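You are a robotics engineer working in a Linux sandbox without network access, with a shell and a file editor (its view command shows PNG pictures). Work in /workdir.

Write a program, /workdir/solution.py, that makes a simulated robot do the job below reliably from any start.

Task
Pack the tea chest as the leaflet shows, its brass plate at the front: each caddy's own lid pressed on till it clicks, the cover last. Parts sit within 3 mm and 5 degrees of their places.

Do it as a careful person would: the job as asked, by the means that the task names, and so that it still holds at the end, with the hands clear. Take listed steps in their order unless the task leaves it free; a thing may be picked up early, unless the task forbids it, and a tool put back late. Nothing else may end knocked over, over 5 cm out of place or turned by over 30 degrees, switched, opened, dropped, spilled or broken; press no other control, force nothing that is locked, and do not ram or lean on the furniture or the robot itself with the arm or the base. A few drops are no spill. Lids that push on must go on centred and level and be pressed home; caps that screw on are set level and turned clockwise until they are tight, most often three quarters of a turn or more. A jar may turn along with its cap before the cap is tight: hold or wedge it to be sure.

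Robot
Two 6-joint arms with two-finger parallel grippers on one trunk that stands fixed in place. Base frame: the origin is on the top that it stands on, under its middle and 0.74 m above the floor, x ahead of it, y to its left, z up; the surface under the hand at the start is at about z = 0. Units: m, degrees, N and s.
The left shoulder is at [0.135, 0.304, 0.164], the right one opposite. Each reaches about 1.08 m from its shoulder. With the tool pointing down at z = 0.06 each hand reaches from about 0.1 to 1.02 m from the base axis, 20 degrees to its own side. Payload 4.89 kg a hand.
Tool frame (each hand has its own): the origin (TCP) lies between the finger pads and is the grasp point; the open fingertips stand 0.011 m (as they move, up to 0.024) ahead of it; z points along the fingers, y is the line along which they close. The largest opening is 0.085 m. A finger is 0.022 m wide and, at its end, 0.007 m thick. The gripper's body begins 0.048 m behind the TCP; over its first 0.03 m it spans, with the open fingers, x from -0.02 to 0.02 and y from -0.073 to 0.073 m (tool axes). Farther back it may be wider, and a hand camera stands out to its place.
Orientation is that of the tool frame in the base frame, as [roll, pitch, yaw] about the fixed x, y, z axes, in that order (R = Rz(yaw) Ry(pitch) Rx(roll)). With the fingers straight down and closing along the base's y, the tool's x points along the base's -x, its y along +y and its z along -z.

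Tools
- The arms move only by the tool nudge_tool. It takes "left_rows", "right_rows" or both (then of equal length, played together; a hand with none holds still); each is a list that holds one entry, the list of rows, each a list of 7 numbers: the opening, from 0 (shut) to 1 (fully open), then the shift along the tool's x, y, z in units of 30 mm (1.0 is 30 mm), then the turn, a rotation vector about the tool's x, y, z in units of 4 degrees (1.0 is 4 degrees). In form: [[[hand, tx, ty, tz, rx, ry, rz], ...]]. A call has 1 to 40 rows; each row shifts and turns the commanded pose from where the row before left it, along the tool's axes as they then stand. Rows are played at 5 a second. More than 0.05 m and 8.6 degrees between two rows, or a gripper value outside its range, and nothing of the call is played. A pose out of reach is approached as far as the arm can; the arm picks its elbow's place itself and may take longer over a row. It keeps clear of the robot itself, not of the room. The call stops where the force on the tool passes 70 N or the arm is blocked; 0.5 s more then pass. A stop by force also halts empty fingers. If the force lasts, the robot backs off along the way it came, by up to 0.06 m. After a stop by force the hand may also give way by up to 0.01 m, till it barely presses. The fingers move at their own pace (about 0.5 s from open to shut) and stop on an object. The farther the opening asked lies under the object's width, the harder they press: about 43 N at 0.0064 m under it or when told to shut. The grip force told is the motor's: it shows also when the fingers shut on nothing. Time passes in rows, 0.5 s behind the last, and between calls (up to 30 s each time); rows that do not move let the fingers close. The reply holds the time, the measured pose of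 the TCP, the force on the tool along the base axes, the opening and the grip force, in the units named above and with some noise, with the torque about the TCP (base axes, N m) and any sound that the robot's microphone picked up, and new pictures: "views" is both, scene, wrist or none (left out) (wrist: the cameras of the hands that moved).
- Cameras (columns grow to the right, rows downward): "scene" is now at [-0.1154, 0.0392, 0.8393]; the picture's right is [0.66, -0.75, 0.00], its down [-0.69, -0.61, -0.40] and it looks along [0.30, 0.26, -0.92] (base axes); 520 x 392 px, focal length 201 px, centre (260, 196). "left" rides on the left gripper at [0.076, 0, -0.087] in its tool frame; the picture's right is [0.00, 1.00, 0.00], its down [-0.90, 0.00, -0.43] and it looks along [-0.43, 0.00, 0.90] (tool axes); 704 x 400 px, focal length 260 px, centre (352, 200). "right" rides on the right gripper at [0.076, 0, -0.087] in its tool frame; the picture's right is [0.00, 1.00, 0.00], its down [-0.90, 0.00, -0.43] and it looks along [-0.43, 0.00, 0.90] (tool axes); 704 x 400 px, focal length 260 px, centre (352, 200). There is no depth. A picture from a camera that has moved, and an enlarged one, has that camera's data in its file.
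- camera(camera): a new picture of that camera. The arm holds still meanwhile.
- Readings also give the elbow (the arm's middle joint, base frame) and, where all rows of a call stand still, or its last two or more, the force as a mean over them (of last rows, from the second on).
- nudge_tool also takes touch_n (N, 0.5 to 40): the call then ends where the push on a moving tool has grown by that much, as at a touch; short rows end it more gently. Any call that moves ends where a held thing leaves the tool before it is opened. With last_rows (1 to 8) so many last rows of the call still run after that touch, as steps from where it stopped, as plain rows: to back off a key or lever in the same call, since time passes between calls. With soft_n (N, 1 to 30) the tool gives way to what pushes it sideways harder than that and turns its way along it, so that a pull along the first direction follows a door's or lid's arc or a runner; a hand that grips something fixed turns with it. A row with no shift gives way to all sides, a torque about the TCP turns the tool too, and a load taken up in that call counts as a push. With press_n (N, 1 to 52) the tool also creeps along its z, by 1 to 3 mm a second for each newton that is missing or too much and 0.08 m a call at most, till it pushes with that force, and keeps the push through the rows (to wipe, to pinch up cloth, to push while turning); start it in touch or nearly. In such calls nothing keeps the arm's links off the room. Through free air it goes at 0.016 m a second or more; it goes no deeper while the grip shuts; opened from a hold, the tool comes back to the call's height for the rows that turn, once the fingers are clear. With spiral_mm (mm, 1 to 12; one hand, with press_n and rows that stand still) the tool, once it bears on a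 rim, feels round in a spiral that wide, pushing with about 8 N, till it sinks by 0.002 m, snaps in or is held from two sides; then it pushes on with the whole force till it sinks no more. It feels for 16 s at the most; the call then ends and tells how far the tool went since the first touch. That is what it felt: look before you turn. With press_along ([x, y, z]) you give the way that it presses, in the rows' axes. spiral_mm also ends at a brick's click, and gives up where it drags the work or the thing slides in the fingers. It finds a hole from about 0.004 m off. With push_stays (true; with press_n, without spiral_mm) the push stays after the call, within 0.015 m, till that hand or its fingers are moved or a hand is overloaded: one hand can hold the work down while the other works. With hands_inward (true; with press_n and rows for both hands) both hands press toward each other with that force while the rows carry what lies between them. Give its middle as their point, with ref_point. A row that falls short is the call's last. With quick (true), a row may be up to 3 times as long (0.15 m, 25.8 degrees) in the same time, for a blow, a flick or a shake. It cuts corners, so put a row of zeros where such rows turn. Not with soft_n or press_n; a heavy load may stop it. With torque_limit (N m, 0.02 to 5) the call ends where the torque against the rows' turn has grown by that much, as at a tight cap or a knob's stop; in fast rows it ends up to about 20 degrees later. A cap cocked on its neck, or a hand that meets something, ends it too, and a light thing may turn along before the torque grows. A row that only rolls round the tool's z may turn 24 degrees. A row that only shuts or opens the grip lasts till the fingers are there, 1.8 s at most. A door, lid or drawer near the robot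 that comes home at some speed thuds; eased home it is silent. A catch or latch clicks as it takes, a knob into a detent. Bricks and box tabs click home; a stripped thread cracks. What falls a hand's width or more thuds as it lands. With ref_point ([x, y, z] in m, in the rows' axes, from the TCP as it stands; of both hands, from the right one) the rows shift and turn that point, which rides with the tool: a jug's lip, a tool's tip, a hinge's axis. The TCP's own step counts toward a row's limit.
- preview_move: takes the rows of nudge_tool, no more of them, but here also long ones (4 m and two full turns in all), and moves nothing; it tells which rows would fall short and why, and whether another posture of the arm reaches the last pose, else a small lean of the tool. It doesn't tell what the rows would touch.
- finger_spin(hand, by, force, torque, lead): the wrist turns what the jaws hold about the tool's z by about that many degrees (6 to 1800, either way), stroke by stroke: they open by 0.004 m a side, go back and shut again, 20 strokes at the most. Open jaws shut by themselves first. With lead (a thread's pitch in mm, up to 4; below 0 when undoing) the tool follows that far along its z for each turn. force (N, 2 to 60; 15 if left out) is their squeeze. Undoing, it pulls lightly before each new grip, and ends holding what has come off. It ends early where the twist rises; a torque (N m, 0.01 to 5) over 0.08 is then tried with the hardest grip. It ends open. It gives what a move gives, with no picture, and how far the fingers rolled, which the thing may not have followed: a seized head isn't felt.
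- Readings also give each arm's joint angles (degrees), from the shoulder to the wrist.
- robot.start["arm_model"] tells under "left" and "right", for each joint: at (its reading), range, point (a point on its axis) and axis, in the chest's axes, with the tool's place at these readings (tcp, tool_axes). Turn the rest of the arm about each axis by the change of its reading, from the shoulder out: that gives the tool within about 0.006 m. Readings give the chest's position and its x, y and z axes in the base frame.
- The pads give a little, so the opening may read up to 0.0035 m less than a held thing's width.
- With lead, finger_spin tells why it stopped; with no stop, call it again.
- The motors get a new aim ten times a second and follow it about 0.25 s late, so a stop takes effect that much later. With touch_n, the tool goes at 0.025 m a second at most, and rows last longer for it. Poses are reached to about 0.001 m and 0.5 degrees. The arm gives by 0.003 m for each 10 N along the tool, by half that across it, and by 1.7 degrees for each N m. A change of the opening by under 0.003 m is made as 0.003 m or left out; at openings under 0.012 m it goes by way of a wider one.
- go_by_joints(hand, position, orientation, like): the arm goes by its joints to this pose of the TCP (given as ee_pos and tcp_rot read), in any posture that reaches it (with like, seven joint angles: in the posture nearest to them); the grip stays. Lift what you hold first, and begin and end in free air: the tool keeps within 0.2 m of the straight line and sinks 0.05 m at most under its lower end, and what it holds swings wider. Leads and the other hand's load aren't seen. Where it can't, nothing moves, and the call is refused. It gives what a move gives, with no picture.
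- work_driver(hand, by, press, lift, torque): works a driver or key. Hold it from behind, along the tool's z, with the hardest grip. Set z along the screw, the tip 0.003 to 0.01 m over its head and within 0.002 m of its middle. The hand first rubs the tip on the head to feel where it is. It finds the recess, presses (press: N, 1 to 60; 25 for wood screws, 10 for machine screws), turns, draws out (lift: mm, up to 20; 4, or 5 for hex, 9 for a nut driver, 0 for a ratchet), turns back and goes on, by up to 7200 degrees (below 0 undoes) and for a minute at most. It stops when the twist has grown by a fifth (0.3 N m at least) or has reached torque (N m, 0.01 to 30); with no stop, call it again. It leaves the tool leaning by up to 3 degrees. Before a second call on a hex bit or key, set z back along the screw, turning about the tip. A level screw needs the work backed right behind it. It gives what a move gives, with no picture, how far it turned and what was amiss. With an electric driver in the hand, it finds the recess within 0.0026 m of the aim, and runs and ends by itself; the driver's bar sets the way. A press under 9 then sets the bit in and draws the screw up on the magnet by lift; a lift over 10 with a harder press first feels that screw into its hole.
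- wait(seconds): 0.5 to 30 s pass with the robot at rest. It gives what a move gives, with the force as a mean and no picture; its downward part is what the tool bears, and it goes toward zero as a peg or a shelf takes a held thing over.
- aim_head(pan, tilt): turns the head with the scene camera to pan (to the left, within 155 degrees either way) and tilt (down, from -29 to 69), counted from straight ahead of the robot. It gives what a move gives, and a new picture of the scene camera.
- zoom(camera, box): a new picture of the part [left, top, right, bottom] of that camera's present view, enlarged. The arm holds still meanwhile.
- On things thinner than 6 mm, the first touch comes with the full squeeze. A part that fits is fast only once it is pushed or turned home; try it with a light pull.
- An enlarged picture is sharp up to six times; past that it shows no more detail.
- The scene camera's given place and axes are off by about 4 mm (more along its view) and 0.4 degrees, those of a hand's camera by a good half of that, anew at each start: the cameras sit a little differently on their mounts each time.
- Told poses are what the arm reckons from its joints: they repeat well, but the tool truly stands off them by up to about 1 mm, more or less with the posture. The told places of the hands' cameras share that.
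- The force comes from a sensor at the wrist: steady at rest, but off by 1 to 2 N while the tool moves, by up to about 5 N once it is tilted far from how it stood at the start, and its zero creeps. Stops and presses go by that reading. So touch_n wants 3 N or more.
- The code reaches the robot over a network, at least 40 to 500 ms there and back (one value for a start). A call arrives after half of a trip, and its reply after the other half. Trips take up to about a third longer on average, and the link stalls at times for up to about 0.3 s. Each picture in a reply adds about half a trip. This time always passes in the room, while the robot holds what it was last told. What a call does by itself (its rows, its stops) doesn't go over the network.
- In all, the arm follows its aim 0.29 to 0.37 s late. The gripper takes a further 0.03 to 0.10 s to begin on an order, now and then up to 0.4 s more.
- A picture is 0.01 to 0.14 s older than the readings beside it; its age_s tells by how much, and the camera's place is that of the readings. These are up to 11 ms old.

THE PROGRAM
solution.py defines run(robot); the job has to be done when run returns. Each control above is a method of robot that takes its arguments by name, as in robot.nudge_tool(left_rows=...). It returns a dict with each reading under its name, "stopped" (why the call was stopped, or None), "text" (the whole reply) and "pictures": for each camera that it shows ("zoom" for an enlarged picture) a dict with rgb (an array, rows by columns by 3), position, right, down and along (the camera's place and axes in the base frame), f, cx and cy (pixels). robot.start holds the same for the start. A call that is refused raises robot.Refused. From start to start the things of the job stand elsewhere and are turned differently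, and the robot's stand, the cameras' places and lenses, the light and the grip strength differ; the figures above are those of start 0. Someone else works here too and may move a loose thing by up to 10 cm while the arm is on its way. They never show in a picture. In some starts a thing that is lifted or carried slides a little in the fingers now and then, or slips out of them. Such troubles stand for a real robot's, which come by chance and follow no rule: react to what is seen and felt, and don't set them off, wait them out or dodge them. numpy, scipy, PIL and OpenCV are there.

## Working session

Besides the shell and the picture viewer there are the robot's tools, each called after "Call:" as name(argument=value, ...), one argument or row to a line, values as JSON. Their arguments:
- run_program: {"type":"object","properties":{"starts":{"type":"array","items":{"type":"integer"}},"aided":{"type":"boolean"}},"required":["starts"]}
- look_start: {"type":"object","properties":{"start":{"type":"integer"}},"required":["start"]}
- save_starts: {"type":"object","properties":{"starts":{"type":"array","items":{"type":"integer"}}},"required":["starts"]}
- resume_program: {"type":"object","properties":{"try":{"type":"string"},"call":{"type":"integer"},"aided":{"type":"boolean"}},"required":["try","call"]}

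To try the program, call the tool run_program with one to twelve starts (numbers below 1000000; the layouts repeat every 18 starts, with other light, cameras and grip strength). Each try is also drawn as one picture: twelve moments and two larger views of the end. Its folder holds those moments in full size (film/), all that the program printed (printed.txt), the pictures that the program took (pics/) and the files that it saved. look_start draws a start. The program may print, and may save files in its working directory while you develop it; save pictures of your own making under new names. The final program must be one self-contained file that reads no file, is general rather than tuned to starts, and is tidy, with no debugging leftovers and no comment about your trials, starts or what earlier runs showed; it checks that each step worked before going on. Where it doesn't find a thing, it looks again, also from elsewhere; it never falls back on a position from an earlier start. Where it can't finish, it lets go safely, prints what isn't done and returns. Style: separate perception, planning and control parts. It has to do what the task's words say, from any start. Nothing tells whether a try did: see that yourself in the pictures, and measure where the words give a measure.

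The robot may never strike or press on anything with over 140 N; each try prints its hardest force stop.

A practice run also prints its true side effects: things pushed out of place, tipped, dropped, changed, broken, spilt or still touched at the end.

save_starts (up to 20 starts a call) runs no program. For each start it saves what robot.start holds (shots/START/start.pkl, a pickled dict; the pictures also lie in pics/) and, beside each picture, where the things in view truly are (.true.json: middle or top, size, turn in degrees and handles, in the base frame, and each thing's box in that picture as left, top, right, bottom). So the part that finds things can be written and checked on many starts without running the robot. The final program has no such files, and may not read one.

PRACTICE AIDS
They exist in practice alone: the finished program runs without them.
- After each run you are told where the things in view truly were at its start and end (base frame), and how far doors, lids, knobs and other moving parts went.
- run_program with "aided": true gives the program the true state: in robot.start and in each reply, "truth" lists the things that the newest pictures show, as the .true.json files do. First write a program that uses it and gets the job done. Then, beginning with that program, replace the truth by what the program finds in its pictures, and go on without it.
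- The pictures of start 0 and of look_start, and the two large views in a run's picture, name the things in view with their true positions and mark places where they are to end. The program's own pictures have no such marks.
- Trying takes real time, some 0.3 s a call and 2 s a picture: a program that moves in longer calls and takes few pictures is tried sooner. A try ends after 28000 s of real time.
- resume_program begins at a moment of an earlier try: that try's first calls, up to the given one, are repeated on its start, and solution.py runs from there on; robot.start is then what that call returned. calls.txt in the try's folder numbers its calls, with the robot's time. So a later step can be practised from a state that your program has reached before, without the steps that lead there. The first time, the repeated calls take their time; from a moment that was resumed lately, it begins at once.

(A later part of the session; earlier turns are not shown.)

```bash
cd /workdir; cat src/46_fallen.py src/50_planning.py
```

```text
# ---------------------------------------------------------------- perception: things in any attitude

SLANTS = 24     # a picture's edges are sorted by so many directions of their normals


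def slant_of(normals):
    """The number of an image direction, which is given as a complex number."""
    return np.rint(np.angle(normals) * SLANTS / (2 * np.pi)).astype(int) % SLANTS


def distance_from(marked):
    """How many pixels each pixel lies from the nearest marked one."""
    return cv2.distanceTransform(np.uint8(~marked), cv2.DIST_L2, 3).clip(0, 99)


class EdgeMap:
    """The sharp edges in a picture that border on a paint and belong to no known thing."""

    def __init__(self, view, paint, known):
        self.view = view
        slope = view.contrast[0] + 1j * view.contrast[1]
        power, doubled = (np.abs(slope) ** 2).mean(axis=-1), (slope ** 2).mean(axis=-1)
        self.normals = np.exp(0.5j * np.angle(gaussian_filter(doubled, 1)))
        pixels = np.moveaxis(np.indices(power.shape)[::-1], 0, -1)
        across = np.stack([self.normals.real, self.normals.imag], axis=-1)
        crest = power >= np.maximum(*[sample(power, pixels + side * across)[..., 0] for side in (-1, 1)])
        sharp = power > 1.3 * gaussian_filter(power, 2.5) + 1.5 * FAINT_EDGE ** 2
        straight = np.abs(gaussian_filter(doubled, 2.5)) > 0.6 * gaussian_filter(power, 2.5)
        inward = [np.where(crest & sharp & straight & is_painted(view, sample(view.image, pixels + 2.5 * side * across), paint),
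                           slant_of(side * self.normals), np.nan) for side in (-1, 1)]
        explained = self.outlines_of(known)
        self.distances = np.array([
            distance_from((np.abs(wrap(np.array(inward) - slant, SLANTS)) <= 1).any(axis=0)
                          & (distance_from(np.abs(wrap(explained - slant, SLANTS / 2)) <= 2) > 2.5))
            for slant in range(SLANTS)])

    def outlines_of(self, things):
        """The slant of these things' outlines, at the pixels where they run."""
        slants = np.full(self.normals.shape, np.nan)
        for thing in things:
            outline = Outline(self.view, thing, [other for other in things if other is not thing], 0)
            if len(outline.points):
                slants[self.cells(outline.pixels)] = slant_of(outline.normals @ (1, 1j))
        return slants

    def cells(self, pixels):
        """Rows and columns."""
        return tuple(np.moveaxis(np.clip(np.rint(pixels), 0, self.view.size - 1).astype(int), -1, 0)[::-1])

    def planes(self, points):
        """The normals of the planes through the eye in which the edges seen at these points lie."""
        normals = self.normals[self.cells(self.view.project(points))] * self.on_edge(points)
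        along = np.column_stack([-normals.imag, normals.real, 0 * normals.real]) @ self.view.pose[:3, :3].T
        return unit(np.cross(points - self.view.eye, along))

    def on_edge(self, points):
        pixels = self.view.project(points)
        return self.view.holds(pixels) & (self.distances.min(axis=0) <= 1)[self.cells(pixels)]

    def overlap(self, kind, middles, axes, blur):
        """For each of many poses, the share of a kind's outline that lies on edges."""
        camera = self.view.pose
        axes, middles = camera[:3, :3].T @ axes, apply(inv(camera), middles)
        ways, points, directions = outline_table(kind)
        nearest = np.argmin(np.einsum("ni,nij->nj", middles, axes) @ ways.T, axis=1)
        points, directions = [column[nearest] @ axes.transpose(0, 2, 1) for column in (points, directions)]
        rays = (points + middles[:, None]) / (points[..., 2:] + middles[:, None, 2:])
        normals = (directions - directions[..., 2:] * rays) @ (1j, -1, 0)
        pixels = rays[..., :2] * self.view.f + self.view.centre
        nearness = 1 / (1 + (self.distances[(slant_of(normals), *self.cells(pixels))] / blur) ** 2)
        return np.mean(np.minimum(np.abs(normals), 1) * np.where(self.view.holds(pixels), nearness, 0.25), axis=1)


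@lru_cache
def outline_table(kind):
    """Ways toward an eye, and for each some points of the outline, counted from the middle, with
    the direction in which it runs clockwise there."""
    ways, table = unit(np.random.default_rng(0).standard_normal((300, 3))), []
    for eye in kind.middle + 0.3 * ways:
        points, directions, inward, _ = kind.outline(eye)
        sense = np.sign((np.cross(directions, inward) * (points - eye)).sum(axis=1, keepdims=True))
        table.append(np.array([points - kind.middle, sense * directions])[:, np.linspace(0, len(points) - 1, 30).astype(int)])
    return ways, *np.swapaxes(table, 0, 1)


def edges_in_space(maps, spot, radius, chance):
    """Points near a spot, with their directions, where all pictures that frame them agree on an edge."""
    points = chance.uniform((-radius, -radius, 0), (radius, radius, 0.12), (1500000, 3)) + (*spot[:2], 0)
    for edge_map in maps:
        points = points[edge_map.on_edge(points) | ~edge_map.view.frames(points)]
    points = points[np.sum([edge_map.view.frames(points) for edge_map in maps], axis=0) > 1]
    _, spreads, directions = np.linalg.svd(np.stack([edge_map.planes(points) for edge_map in maps], axis=1))
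    agreed = (spreads[:, 1] > 0.1) & (spreads[:, 2:] < 0.1).all(axis=1)
    return points[agreed], directions[agreed, 2]


def clearance_near(spot, known):
    """A quick function that tells how far points lie from the table and the known things."""
    cell, corner, size = 3 * MM, np.r_[spot[:2] - 0.3, -0.018], np.array([200, 200, 50])
    points = corner + cell * np.indices(size).reshape(3, -1).T
    grid = points[:, 2].copy()
    for thing in known:
        near = norm(points - thing.middle, axis=1) < thing.kind.radius + 0.01
        grid[near] = np.minimum(grid[near], distance_to([thing], points[near]))
    return lambda asked: grid[np.ravel_multi_index(np.rint((asked - corner) / cell).astype(int).T, size, "clip").T]


def axes_along(directions, chance):
    """Axes whose x runs along each direction, rolled at random."""
    sideways = unit(np.cross(directions, chance.standard_normal(directions.shape)))
    return np.stack([directions, sideways, np.cross(directions, sideways)], axis=-1)


def rough_poses(maps, kind, spot, radius, known):
    """Poses near a spot in which a kind rests on something with its outline on edges, the likeliest first."""
    chance = np.random.default_rng(0)
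    anchors, bearings = edges_in_space(maps, spot, radius + kind.radius, chance)
    if not len(anchors):
        return
    clearance = clearance_near(spot, known)
    hull = kind.points[::1 + len(kind.points) // 60] - kind.middle

    def scores(middles, axes, blur):
        gaps = clearance(middles[:, None] + hull @ axes.transpose(0, 2, 1)).min(axis=1)
        return (np.mean([edge_map.overlap(kind, middles, axes, blur) for edge_map in maps], axis=0)
                - 20 * np.clip(np.abs(gaps) - 0.003, 0, 0.015))

    points, directions = [column.reshape(-1, 3) for column in outline_table(kind)[1:]]
    there, own = chance.integers(len(anchors), size=80000), chance.integers(len(points), size=80000)
    axes = axes_along(bearings[there], chance) @ axes_along(directions[own], chance).transpose(0, 2, 1)
    middles = anchors[there] - np.einsum("nij,nj->ni", axes, points[own])
    ranked = np.argsort(-scores(middles, axes, 4))[:4000]
    best = ranked[np.unique(np.rint(middles[ranked] / (7 * MM)), axis=0, return_index=True)[1]]
    best = ranked[np.isin(ranked, best)][:700]
    middles, axes = middles[best], axes[best]
    for width in np.geomspace(4, 0.7, 70):
        shifts, turns = width * MM * chance.standard_normal((2, *middles.shape))
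        tried = middles + 0.5 * shifts, Rotation.from_rotvec(0.7 * turns / kind.radius).as_matrix() @ axes
        better = scores(*tried, 1 + width) > scores(middles, axes, 1 + width)
        middles[better], axes[better] = tried[0][better], tried[1][better]
    taken = []
    for index in np.argsort(-scores(middles, axes, 1.7)):
        thing = Thing(kind, pose(middles[index], axes[index]) @ pose(-kind.middle))
        if room(thing, known) > -0.004 and all(distance_to([other], thing.points).max() > 0.006 for other in taken):
            taken.append(thing)
            yield thing


def fit_freely(views, thing, others):
    """The thing fitted to pictures from several sides, free to shift and to turn any way."""
    angle = np.degrees(2 * MM / thing.kind.radius)
    roll, spin = angle * (2 if thing.kind in DIVIDERS else 1), 0 if thing.kind in ROUND else angle
    return fit(views, thing, looseness(1.5, 1.5, 1.5, angle, roll, spin), others, thing.pose @ pose(thing.kind.middle))


def fit_level(views, thing, others):
    """The thing fitted as lying on one of its sides, or None if it is tilted too far for that."""
    axes = thing.pose[:3, :3]
    if thing.kind in ROUND:
        axes = axes @ turn("z", np.degrees(np.arctan2(axes[2, 1], axes[2, 0])))
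    steepest = np.argmax(np.abs(axes[2]))
    if abs(axes[2, steepest]) < 0.95:
        return None
    righting, _ = Rotation.align_vectors([(0, 0, np.sign(axes[2, steepest]))], [axes[:, steepest]])
    guess = thing.at(pose(thing.middle, righting.as_matrix() @ axes) @ pose(-thing.kind.middle))
    foot = guess.points[:, 2].min()
    on_table = foot < 0.003
    guess = guess.at(shifted(guess.pose, dz=-foot * on_table))
    spin = 0 if thing.kind in ROUND and steepest == 2 else np.degrees(1.5 * MM / thing.kind.radius)
    return fit(views, guess, looseness(2, 2, 0 if on_table else 2, yaw=spin), others, pose(guess.middle))


SLOT_SPOTS = {LONG: list(product((-0.029, 0.029), np.arange(0.026, 0.042, 0.003))),
              SHORT: list(product((0,), np.arange(0.004, 0.02, 0.003)))}


def turned_over(thing):
    middle = pose(thing.kind.middle)
    return thing.at(thing.pose @ middle @ pose(axes=turn("y", 180)) @ inv(middle))


def shows_top(view, thing, others):
    """How plainly a picture shows what marks a thing's top from its foot, from 0 to 1."""
    way = unit(apply(inv(thing.pose), view.eye) - thing.kind.middle)

    def lightness(points):
        return np.sort(np.nan_to_num(tints(view, thing, points, others)[:, 2]))

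    if thing.kind in DIVIDERS:
        marks = [[tints(view, thing, [(0.002 * np.sign(way[0]), y + aside, z)], others) for aside in (0, -0.006, 0.006)]
                 for y, z in SLOT_SPOTS[thing.kind]]
        contrasts = [min(norm(slot - left), norm(slot - right)) for slot, left, right in marks
                     if len(slot) and len(left) and len(right)]
        return min(np.sum(contrasts) / len(marks) / 0.08, 1)
    if thing.kind is CADDY and way[2] > 0.4:
        return float(grain(view, thing, 0.058) > 0.055)
    if thing.kind is LID and way[2] < -0.4:
        wall, floor = lightness(ring(0.0205, 0, 48)), lightness(ring(0.006, 0, 12))
        return float(len(floor) > 0 and np.median(floor) - wall[:12].mean() > 0.1)
    return 0.0


def find_anyhow(views, lost, paint, radius, known):
    """A thing near where it was, in whatever attitude, from pictures taken from several sides; or None."""
    maps = [EdgeMap(view, paint, known) for view in views]

    def merit(thing):
        if thing is None or room(thing, known) < -0.003:
            return -np.inf
        overlaps = [edge_map.overlap(thing.kind, thing.middle[None], thing.pose[None, :3, :3], 1.7) for edge_map in maps]
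        tells = [shows_top(view, thing, known) - shows_top(view, turned_over(thing), known) for view in views]
        return thing.support + np.mean(overlaps) + 0.15 * np.mean(tells) + 0.06 * thing.lies_level + 0.02 * thing.stands

    guesses = [lost, *islice(rough_poses(maps, lost.kind, lost.middle, radius, known), 12)]
    if lost.kind in TOP_FIGURES:
        guesses += [thing for thing in find_all(views[0], lost.kind, known) if apart(thing.pose, lost.pose) < radius]
    fitted = [fitting(views, way, known) for guess in guesses for way in (guess, turned_over(guess))
              for fitting in (fit_freely, fit_level)]
    best = max(fitted, key=merit)
    find_anyhow.M = {t: merit(t) for t in fitted if t}
    return replace(lost, pose=best.pose, support=best.support) if merit(best) > 0.8 else None


# ---------------------------------------------------------------- planning: what the leaflet shows

@dataclass(frozen=True, eq=False)
class Part:
    """One step of the leaflet: a thing and its seat in the chest's axes."""
    name: str
    kind: Kind
    seat: np.ndarray


FLOOR = 0.008
CELLS = {"green": (0.029, 0.058), "red": (0.029, 0.0), "yellow": (0.029, -0.058),
         "blue": (-0.029, 0.058), "white": (-0.029, 0.0), "black": (-0.029, -0.058)}
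LEAFLET = [
    Part("long divider", LONG, upright(0, 0, FLOOR)),
    Part("first short divider", SHORT, upright(0, 0.029, FLOOR, 90)),
    Part("second short divider", SHORT, upright(0, -0.029, FLOOR, 90)),
    *[Part(f"{colour} caddy", CADDY, upright(*cell, FLOOR)) for colour, cell in CELLS.items()],
    *[Part(f"{colour} lid", LID, upright(*cell, FLOOR + 0.05)) for colour, cell in CELLS.items()],
    Part("cover", COVER, upright(0, 0, 0.034)),
]


def same_looking_turns(kind):
    """The turns about its own z after which a thing looks as before."""
    return {CADDY: (0,), LID: range(0, 360, 45)}.get(kind, (0, 180))


# ---------------------------------------------------------------- planning: reach and routes

class Reach:
    """Where one arm stands, and which ways and poses suit it."""
    SIDESTEP = 0.127        # the wrist passes the foot's axis at this distance
    WRIST_BEHIND_TCP = 0.242
    RING = 0.29             # routes keep this far from the foot's axis
    STATIONS = ((35, 0.33, 0.36), (90, 0.4, 0.26), (140, 0.5, 0.36))    # to park at: bearing, distance, height

    def __init__(self, side):
        self.sign = 1 if side == "left" else -1
        self.foot = np.array([0.06, 0.42 * self.sign])

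    def distance(self, point):
        return norm(point[:2] - self.foot)

    def wrist(self, tool):
        return tool[:3, 3] - self.WRIST_BEHIND_TCP * tool[:3, 2]

    def heading(self, tool):
        x, y = self.wrist(tool)[:2] - self.foot
        return np.degrees(np.arctan2(y, x) + self.sign * np.arcsin(min(1, self.SIDESTEP / np.hypot(x, y))))

    def shoulder(self, tool):
        return Thing(SHOULDER, upright(*self.foot, 0, self.heading(tool) - 90 * self.sign))

    def unwound_yaw(self, tool):
        """The hand's yaw, counted so that the wrist passes no stop between two such values."""
        return self.heading(tool) + wrap(yaw_of(tool) - self.heading(tool))

    def strain(self, tool):
        """How awkward a pose is: 0 if it is easy, infinite if it is plainly out of reach."""
        stretch = self.distance(self.wrist(tool))
        wrist_turn = abs(self.unwound_yaw(tool) - self.heading(tool))
        if not 0.195 < stretch < 0.93 or wrist_turn > 168:
            return np.inf
        return 30 * max(0.26 - stretch, stretch - 0.84, 0) + max(wrist_turn - 140, 0) / 30

    def parked(self, station):
        bearing, distance, height = self.STATIONS[station - 1]
        angle = self.sign * bearing
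        return hand_pose((*self.foot, height) + turn("z", angle)[:, 0] * distance, angle)

    def station_clear_of(self, points):
        """The nearest station at which this arm leaves the other one room to work at these points."""
        if all(self.distance(point) > 0.38 for point in points):
            return 1
        joint = apply(self.shoulder(self.parked(2)).pose, (0.14, 0, 0))
        return 2 if all(norm((point - joint)[:2]) > 0.22 for point in points) else 3

    def route(self, start, goal, height):
        """Legs of poses from start to goal, at that height or above and round the arm's own foot."""
        up, down = [at_height(end, max(end[2, 3], height)) for end in (start, goal)]
        out, back = [pose(self.off_foot(end[:3, 3]), end[:3, :3]) for end in (up, down)]
        return [line(start, up), line(up, out), self.sweep(out, back), line(back, down), line(down, goal)]

    def off_foot(self, points):
        spokes = points[..., :2] - self.foot
        lengths = np.maximum(norm(spokes, axis=-1, keepdims=True), self.RING)
        return np.concatenate([self.foot + unit(spokes) * lengths, points[..., 2:]], axis=-1)

    def sweep(self, start, goal):
        track = self.off_foot(np.linspace(start[:3, 3], goal[:3, 3], 400))
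        run = np.r_[0, np.cumsum(norm(np.diff(track, axis=0), axis=1) + 1e-9)]
        first, last = self.unwound_yaw(start), self.unwound_yaw(goal)
        lean = turn("z", -first) @ start[:3, :3]
        change = rotation_vector(lean.T @ turn("z", -last) @ goal[:3, :3])
        return [pose([np.interp(share * run[-1], run, column) for column in track.T],
                     turn("z", first + share * (last - first)) @ lean
                     @ Rotation.from_rotvec(share * change).as_matrix())
                for share in shares(run[-1], abs(last - first) + np.degrees(norm(change)))]


def shares(length, degrees):
    """How much of a move is done after each of its rows."""
    count = int(np.ceil(max(length / 0.044, degrees / 8) - 1e-4))
    return np.arange(1, count + 1) / max(count, 1)


def line(start, goal):
    shift, change = goal[:3, 3] - start[:3, 3], rotation_vector(start[:3, :3].T @ goal[:3, :3])
    return [pose(start[:3, 3] + share * shift, start[:3, :3] @ Rotation.from_rotvec(share * change).as_matrix())
            for share in shares(norm(shift), np.degrees(norm(change)))]


def awkwardness(tool):
    """A hand is best held upright with its camera toward the robot, away from unknown things."""
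    return tilt_of(tool @ pose(axes=FINGERS_DOWN)) / 12 + (wrap(yaw_of(tool)) / 100) ** 2


# ---------------------------------------------------------------- planning: where to look from

HAND_CAMERA = pose((0.076, 0, -0.087), turn("y", -25.3) @ turn("z", 90))      # in the tool's axes
FOCAL_LENGTH = 260
TRAVEL_HEIGHT = 0.15


CLOSE, WIDE = (0, -0.01, 0.24), (0, -0.045, 0.34)       # where the point looked at lies, in the camera's axes


def viewpoints(reach, point, yaw, framing):
    """Tool poses from which the hand's camera sees a point, those nearest to this yaw first."""
    def cost(tool):
        return reach.strain(tool) + awkwardness(upright(0, 0, 0, -yaw) @ tool)

    tools = [hand_pose(point, yaw + aside, lean) @ pose(-apply(HAND_CAMERA, framing))
             for aside in range(-180, 180, 30) for lean in (0, -15, 15)]
    return sorted((tool for tool in tools if np.isfinite(cost(tool)) and tool[2, 3] > 0.125), key=cost)


def edge_on(tool, thing):
    """Whether the hand's camera would see next to nothing of a divider's face."""
    return thing.kind in DIVIDERS and abs((inv(thing.pose) @ tool @ HAND_CAMERA)[0, 3]) < 0.035


# ---------------------------------------------------------------- planning: grips and carries

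@dataclass(frozen=True, eq=False)
class Grip:
    """The tool's pose in a thing's axes, the width that the fingers close on, and their opening before."""
    tool: np.ndarray
    width: float
    opening: float
    cost: float

    @property
    def release_opening(self):
        return self.width + 0.007

    @property
    def carrying_height(self):
        return CARRY_CLEARANCE + self.tool[2, 3]


def grips_at(tip_height, width, spins, leans, offsets=(0.0,), cost=0.0):
    """Grips whose fingertips reach down to a height on the thing, at offsets along its own y."""
    return [Grip(hand_pose((0, offset, tip_height + 0.011 * np.sin(np.radians(abs(lean)))), spin, lean)
                 @ pose((0, 0, -fingertip_reach(width))),
                 width, width + spare, cost + 15 * abs(offset) + (spare < 0.01))
            for spin, lean, offset, spare in product(spins, leans, offsets, (0.016, 0.005))]


def centred_between_fingers(in_hand, grip):
    """A thing's pose in the tool's axes once the closing fingers have lined it up."""
    x, _, z = in_hand[:3, 3]
    return pose((x, 0, z), grip.tool[:3, :3].T)


ALL_ROUND, CROSSWISE, SLIGHT = range(0, 360, 15), (-90, 90), (0, -10, 10, -20, 20)
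GRIPS = {
    LONG: grips_at(0.017, 0.004, CROSSWISE, SLIGHT, (0, -0.048, 0.048)),
    SHORT: grips_at(0.017, 0.004, CROSSWISE, SLIGHT, (-0.022, 0.022, -0.034, 0.034)),
    CADDY: (grips_at(0.0455, 0.048, ALL_ROUND, SLIGHT) + grips_at(0.0522, 0.043, ALL_ROUND, SLIGHT, cost=1)
            + grips_at(0.028, 0.048, ALL_ROUND, (0, -15, 15, -30, 30, -45, 45), cost=1)),
    LID: grips_at(0.003, 0.048, ALL_ROUND, SLIGHT),
    COVER: grips_at(0.057, 0.022, ALL_ROUND, (0,)),
}
CARRY_CLEARANCE = 0.085     # of a carried thing's foot above the table
LEAST_ROOM = 0.001


@dataclass(frozen=True, eq=False)
class Carry:
    """A way to move a thing: its grip, the tool's pose at the pick, and the thing's pose at the end."""
    grip: Grip
    pick: np.ndarray
    goal: np.ndarray

    @property
    def drop(self):
        return self.goal @ self.grip.tool


def carries(reach, thing, goals, obstacles):
    """The ways for an arm to take a thing to one of the goals without touching others, best first."""
    costs = {}

    def pose_cost(tool, opening):
        key = (np.round(tool, 4) + 0.0).tobytes(), opening
        if key not in costs:
            costs[key] = reach.strain(tool) + awkwardness(tool)
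            if np.isfinite(costs[key]):
                spare = room(hand_at(tool, opening), [*obstacles, reach.shoulder(tool)])
                costs[key] += max(0.008 - spare, 0) / 0.002 if spare > LEAST_ROOM else np.inf
        return costs[key]

    def cost(carry):
        picking = carry.grip.cost + pose_cost(carry.pick, carry.grip.opening)
        return picking + pose_cost(carry.drop, carry.grip.release_opening) if np.isfinite(picking) else picking

    def load_clears_shoulder(carry):
        legs = reach.route(carry.pick, carry.drop, carry.grip.carrying_height)
        return all(room(thing.at(tool @ inv(carry.grip.tool)), [reach.shoulder(tool)]) > 0.008
                   for leg in legs for tool in leg[::-2])

    options = [Carry(grip, thing.pose @ grip.tool, goal) for grip in GRIPS[thing.kind] for goal in goals]
    return filter(load_clears_shoulder, sorted((c for c in options if np.isfinite(cost(c))), key=cost))


def pressing_poses(reach, point, yaw):
    """Tool poses with the lowest edge of the shut fingertips on a point, those nearest to this yaw first."""
    def cost(tool):
        return reach.strain(tool) + awkwardness(upright(0, 0, 0, -yaw) @ tool)

    tools = [hand_pose(point, yaw + aside, lean) @ pose((0.011 * np.sign(lean), 0, -fingertip_reach(0)))
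             for aside in range(-180, 180, 30) for lean in SLIGHT]
    return sorted((tool for tool in tools if np.isfinite(cost(tool))), key=cost)


def resting_places(thing, reaches, obstacles):
    """Level poses on the table, clear of these obstacles, that the arms reach well; the best first."""
    def cost(place):
        distances = [reach.distance(place[:3, 3]) for reach in reaches]
        return sum(5 * max(0.3 - d, d - 0.8, 0) for d in distances) + apart(place, thing.pose)

    places = [upright(x, y) for x in np.arange(0.16, 0.45, 0.02) for y in np.arange(-0.4, 0.85, 0.02)]
    return (place for place in sorted(places, key=cost) if room(thing.at(place), obstacles, 0.04) > 0.035)
```

```bash
cd /workdir; cat src/60_control.py
```

```text
# ---------------------------------------------------------------- control

class Setback(Exception):
    """A step went wrong in a way that a fresh look and another try may mend."""


class Arm:
    """One arm with its gripper and its camera."""
    WIDEST = 0.085
    PICTURE = np.array([704.0, 400.0])

    def __init__(self, robot, side):
        self.robot, self.side, self.reach = robot, side, Reach(side)
        self.mount_error = None
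        self.opening = self.WIDEST
        self.station = 0        # where it is parked, if it is
        self.sounds = ""
        self.read(robot.start)
        self.aim, self.aim_known = self.tool, True      # the commanded pose, reckoned from the rows

    def read(self, reply):
        def own(name):
            return reply.get(f"{self.side}_{name}")

        self.tool = pose(own("ee_pos"), Rotation.from_euler("xyz", own("tcp_rot"), degrees=True).as_matrix())
        self.gap = own("finger_gap")
        self.force = np.array(own("wrist_force") if own("mean force") is None else own("mean force"))
        self.torque = np.array(own("wrist_torque"))
        self.sounds += str(reply.get("heard") or "")

    def rows(self, poses):
        steps = [inv(before) @ after for before, after in zip([self.aim, *poses], poses)]
        rows = [[min(self.opening / self.WIDEST, 1), *step[:3, 3] / 0.03,
                 *np.degrees(rotation_vector(step[:3, :3])) / 4] for step in steps]
        return {f"{self.side}_rows": [np.array(rows).tolist()]}

    def can_follow(self, legs):
        """Whether the arm could run through these legs of poses, clear of the robot itself."""
        thinned = ([tool for leg in legs for tool in leg[::-stride][::-1]] for stride in range(1, 20))
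        poses = next(poses for poses in thinned if len(poses) <= 40)
        return not poses or "every row is in reach" in self.robot.preview_move(**self.rows(poses))["text"]

    def follow(self, poses, **options):
        """Run through poses, and tell why the arm stopped early if it did."""
        for first in range(0, len(poses), 40):
            batch = poses[first:first + 40]
            reply = self.robot.nudge_tool(**self.rows(batch), **options)
            self.read(reply)
            fell_short = self.aim_known and norm(self.tool[:3, 3] - batch[-1][:3, 3]) > 0.012
            if reply["stopped"] or fell_short or "press_n" in options:
                self.aim, self.aim_known = self.tool, False
                return reply["stopped"] or ("it fell short" if fell_short else None)
            self.aim = batch[-1]
        return None

    def run(self, poses, **options):
        stopped = self.follow(poses, **options)
        if stopped:
            raise Setback(f"the {self.side} arm stopped: {stopped}")

    def go(self, target, rest=0, **options):
        """Move in a straight line, then stand still for some rows."""
        self.run(line(self.aim, target) + [target] * rest, **options)

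    def rise(self, height=TRAVEL_HEIGHT):
        """Go straight up into free air. There the readings tell the aim, if a stop or a press left it unknown."""
        self.go(at_height(self.aim, max(self.aim[2, 3], height)), rest=0 if self.aim_known else 3)
        if not self.aim_known:
            self.aim, self.aim_known = self.tool, True

    def route(self, target, height=TRAVEL_HEIGHT):
        return self.reach.route(self.aim, target, height)

    def fly(self, target, height=TRAVEL_HEIGHT):
        """Go to a pose through free air, and there bring the reckoned aim nearer to the readings."""
        self.run([tool for leg in self.route(target, height) for tool in leg] + [target])
        slip = inv(self.aim) @ self.tool
        self.aim = self.aim @ twist(0.3 * np.r_[slip[:3, 3], rotation_vector(slip[:3, :3])])

    def try_to_fly(self, target, height=TRAVEL_HEIGHT):
        possible = self.can_follow(self.route(target, height))
        if possible:
            self.fly(target, height)
        return possible

    def park(self, station):
        """Turn away from the work, at least as far as this station."""
        while self.station < station:
            self.fly(self.reach.parked(self.station + 1))
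            self.station += 1

    def come_back(self):
        while self.station > 1:
            self.fly(self.reach.parked(self.station - 1))
            self.station -= 1
        self.station = 0

    def set_opening(self, opening):
        self.opening = opening
        self.run([self.aim])

    def holds(self):
        return self.opening == 0 and self.gap > 0.002

    def heard_click(self):
        return "snap" in self.sounds or "click" in self.sounds

    def picture(self, box):
        reply = self.robot.zoom(camera=self.side, box=[float(edge) for edge in box])
        return View(reply["pictures"]["zoom"], hand_at(self.tool, self.gap),
                    np.zeros(6) if self.mount_error is None else self.mount_error)

    def look_at(self, *things):
        """A picture enlarged round these things."""
        seen = apply(inv(self.tool @ HAND_CAMERA), np.vstack([thing.points for thing in things]))
        pixels = np.clip(self.PICTURE / 2 + FOCAL_LENGTH * seen[:, :2] / seen[:, 2:], 0, self.PICTURE)
        low, high = pixels.min(axis=0) - 18, pixels.max(axis=0) + 18
        half = self.PICTURE / 2 * np.clip(((high - low) / self.PICTURE).max(), 0.42, 1)
        middle = np.clip((low + high) / 2, half, self.PICTURE - half)
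        return self.picture([*(middle - half), *(middle + half)])


# Heights above its seat at which a part may catch on a rim of the chest, a caddy or the rack.
LIP, RIBS = 0.033, 0.0285
RIMS = {LONG: (LIP, RIBS), SHORT: (0.044, LIP, RIBS, 0.022), CADDY: (0.044,), LID: (0.010,),
        COVER: (0.008,), RACK: (0.014,)}
SEATED_WITHIN = 0.0028


class Feeler:
    """Lowers a held part toward its seat in small steps, and reads the force after each."""
    STEP = 1.0 * MM
    CAUGHT = 2.0

    def __init__(self, arm, kind, in_hand, seat):
        self.arm, self.kind, self.in_hand, self.seat = arm, kind, in_hand, seat
        self.aside, self.height, self.tilt = np.zeros(2), 0.0, 0.0      # in the seat's axes
        self.unloaded = self.force = np.zeros(3)

    def tool(self):
        return self.seat @ pose((*self.aside, self.height), turn("x", self.tilt)) @ inv(self.in_hand)

    def feel(self, rest=2, **options):
        """Go to the pose that is set, and tell how hard the part is pushed up there."""
        arm, target = self.arm, self.tool()
        arm.follow(line(arm.aim, target) + [target] * rest, **options)
        if not arm.holds():
            raise Setback("it left the fingers")
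        self.force = arm.force @ self.seat[:3, :3] - self.unloaded
        return self.force[2]

    def height_now(self):
        return self.height + self.arm.tool[2, 3] - self.tool()[2, 3]

    def lower(self, rims):
        """Lower the part past these rims until it rests, and tell how far above its seat that is."""
        self.height = max(rims, default=0) + 0.008
        self.feel(rest=4)
        self.unloaded = self.force
        if LIP in rims:
            self.dip_one_end([rim for rim in rims if rim > LIP])
        for rim in rims:
            self.pass_rim(rim)
        self.height = 0.001
        self.feel(touch_n=5)
        self.height = self.height_now() - 0.002
        while self.feel() < 3.2 and self.height > -0.012:
            self.height -= 0.002
        if not -0.008 < self.height_now() < min((*rims, 0.01)) - 0.003:
            raise Setback(f"it came to rest {self.height_now() / MM:.0f} mm above its seat")
        return self.height_now()

    def dip_one_end(self, rims_above):
        """Bring a divider in aslant, until its lower end meets the chest's wall, and then level it."""
        rise, level = 0.004, (LIP + RIBS) / 2
        slant = np.degrees(rise / self.kind.points[:, 1].max())
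        end = 1 if inv(self.in_hand)[1, 3] > 0 else -1
        self.aside[1], self.tilt = -0.004 * end, -slant * end
        for rim in rims_above:
            self.pass_rim(rim)
        self.height = level + rise
        while self.feel() > self.CAUGHT and self.height < LIP + 2 * rise:
            self.height += self.STEP
        before = self.force[1]
        while (before - self.force[1]) * end < 1.3 and self.aside[1] * end < 0.0045:
            self.aside[1] += self.STEP * end
            self.feel()
        if (before - self.force[1]) * end < 1.3:
            self.aside[1] = 0
        self.height, self.tilt = self.height - rise, 0.0
        self.feel()

    def pass_rim(self, rim):
        """Creep past a rim, feeling round for the way in wherever the part catches."""
        steps_left = 8 if self.kind in ROUND else 24
        while self.height > rim - 0.0034:
            self.height = min(self.height - 1.2 * MM, rim)
            while (push := self.feel()) > 5.5 and self.height < rim + 0.006:
                self.height += self.STEP
            caught_at = self.aside
            for step in self.steps_round()[:steps_left] if push > self.CAUGHT else ():
                self.aside, steps_left = caught_at + step, steps_left - 1
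                if self.feel() < push / 2:
                    break
            if self.force[2] > max(self.CAUGHT, push / 2):
                raise Setback("it caught on a rim")
            self.aside = self.aside + 0.5 * self.STEP * np.trunc(np.clip(self.force[:2] / 1.5, -1, 1))

    def steps_round(self):
        """Steps aside from where the part is caught, the likelier ways in first."""
        hint = 0.2 * np.clip(self.force[:2], -1, 1)
        effort = (1, 2.5) if self.kind in DIVIDERS and RIBS - 0.004 < self.height < LIP - 0.004 else (1, 1)
        steps = np.array([step for step in product(range(-3, 4), repeat=2) if any(step)])
        return self.STEP * steps[np.argsort(norm(steps * effort, axis=1) - steps @ hint)]


def press_down(arm, tool, forces):
    """Press straight down at this pose with each force in turn until a click, and tell the height reached."""
    arm.set_opening(0)
    arm.sounds = ""
    arm.follow(line(arm.aim, shifted(tool, dz=-0.002)), touch_n=4)
    down = (arm.aim[:3, :3].T @ (0, 0, -1)).tolist()
    for force in forces:
        arm.follow([arm.aim] * 6, press_n=force, press_along=down)
        if arm.heard_click():
            break
    return arm.tool[2, 3] - tool[2, 3]
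```

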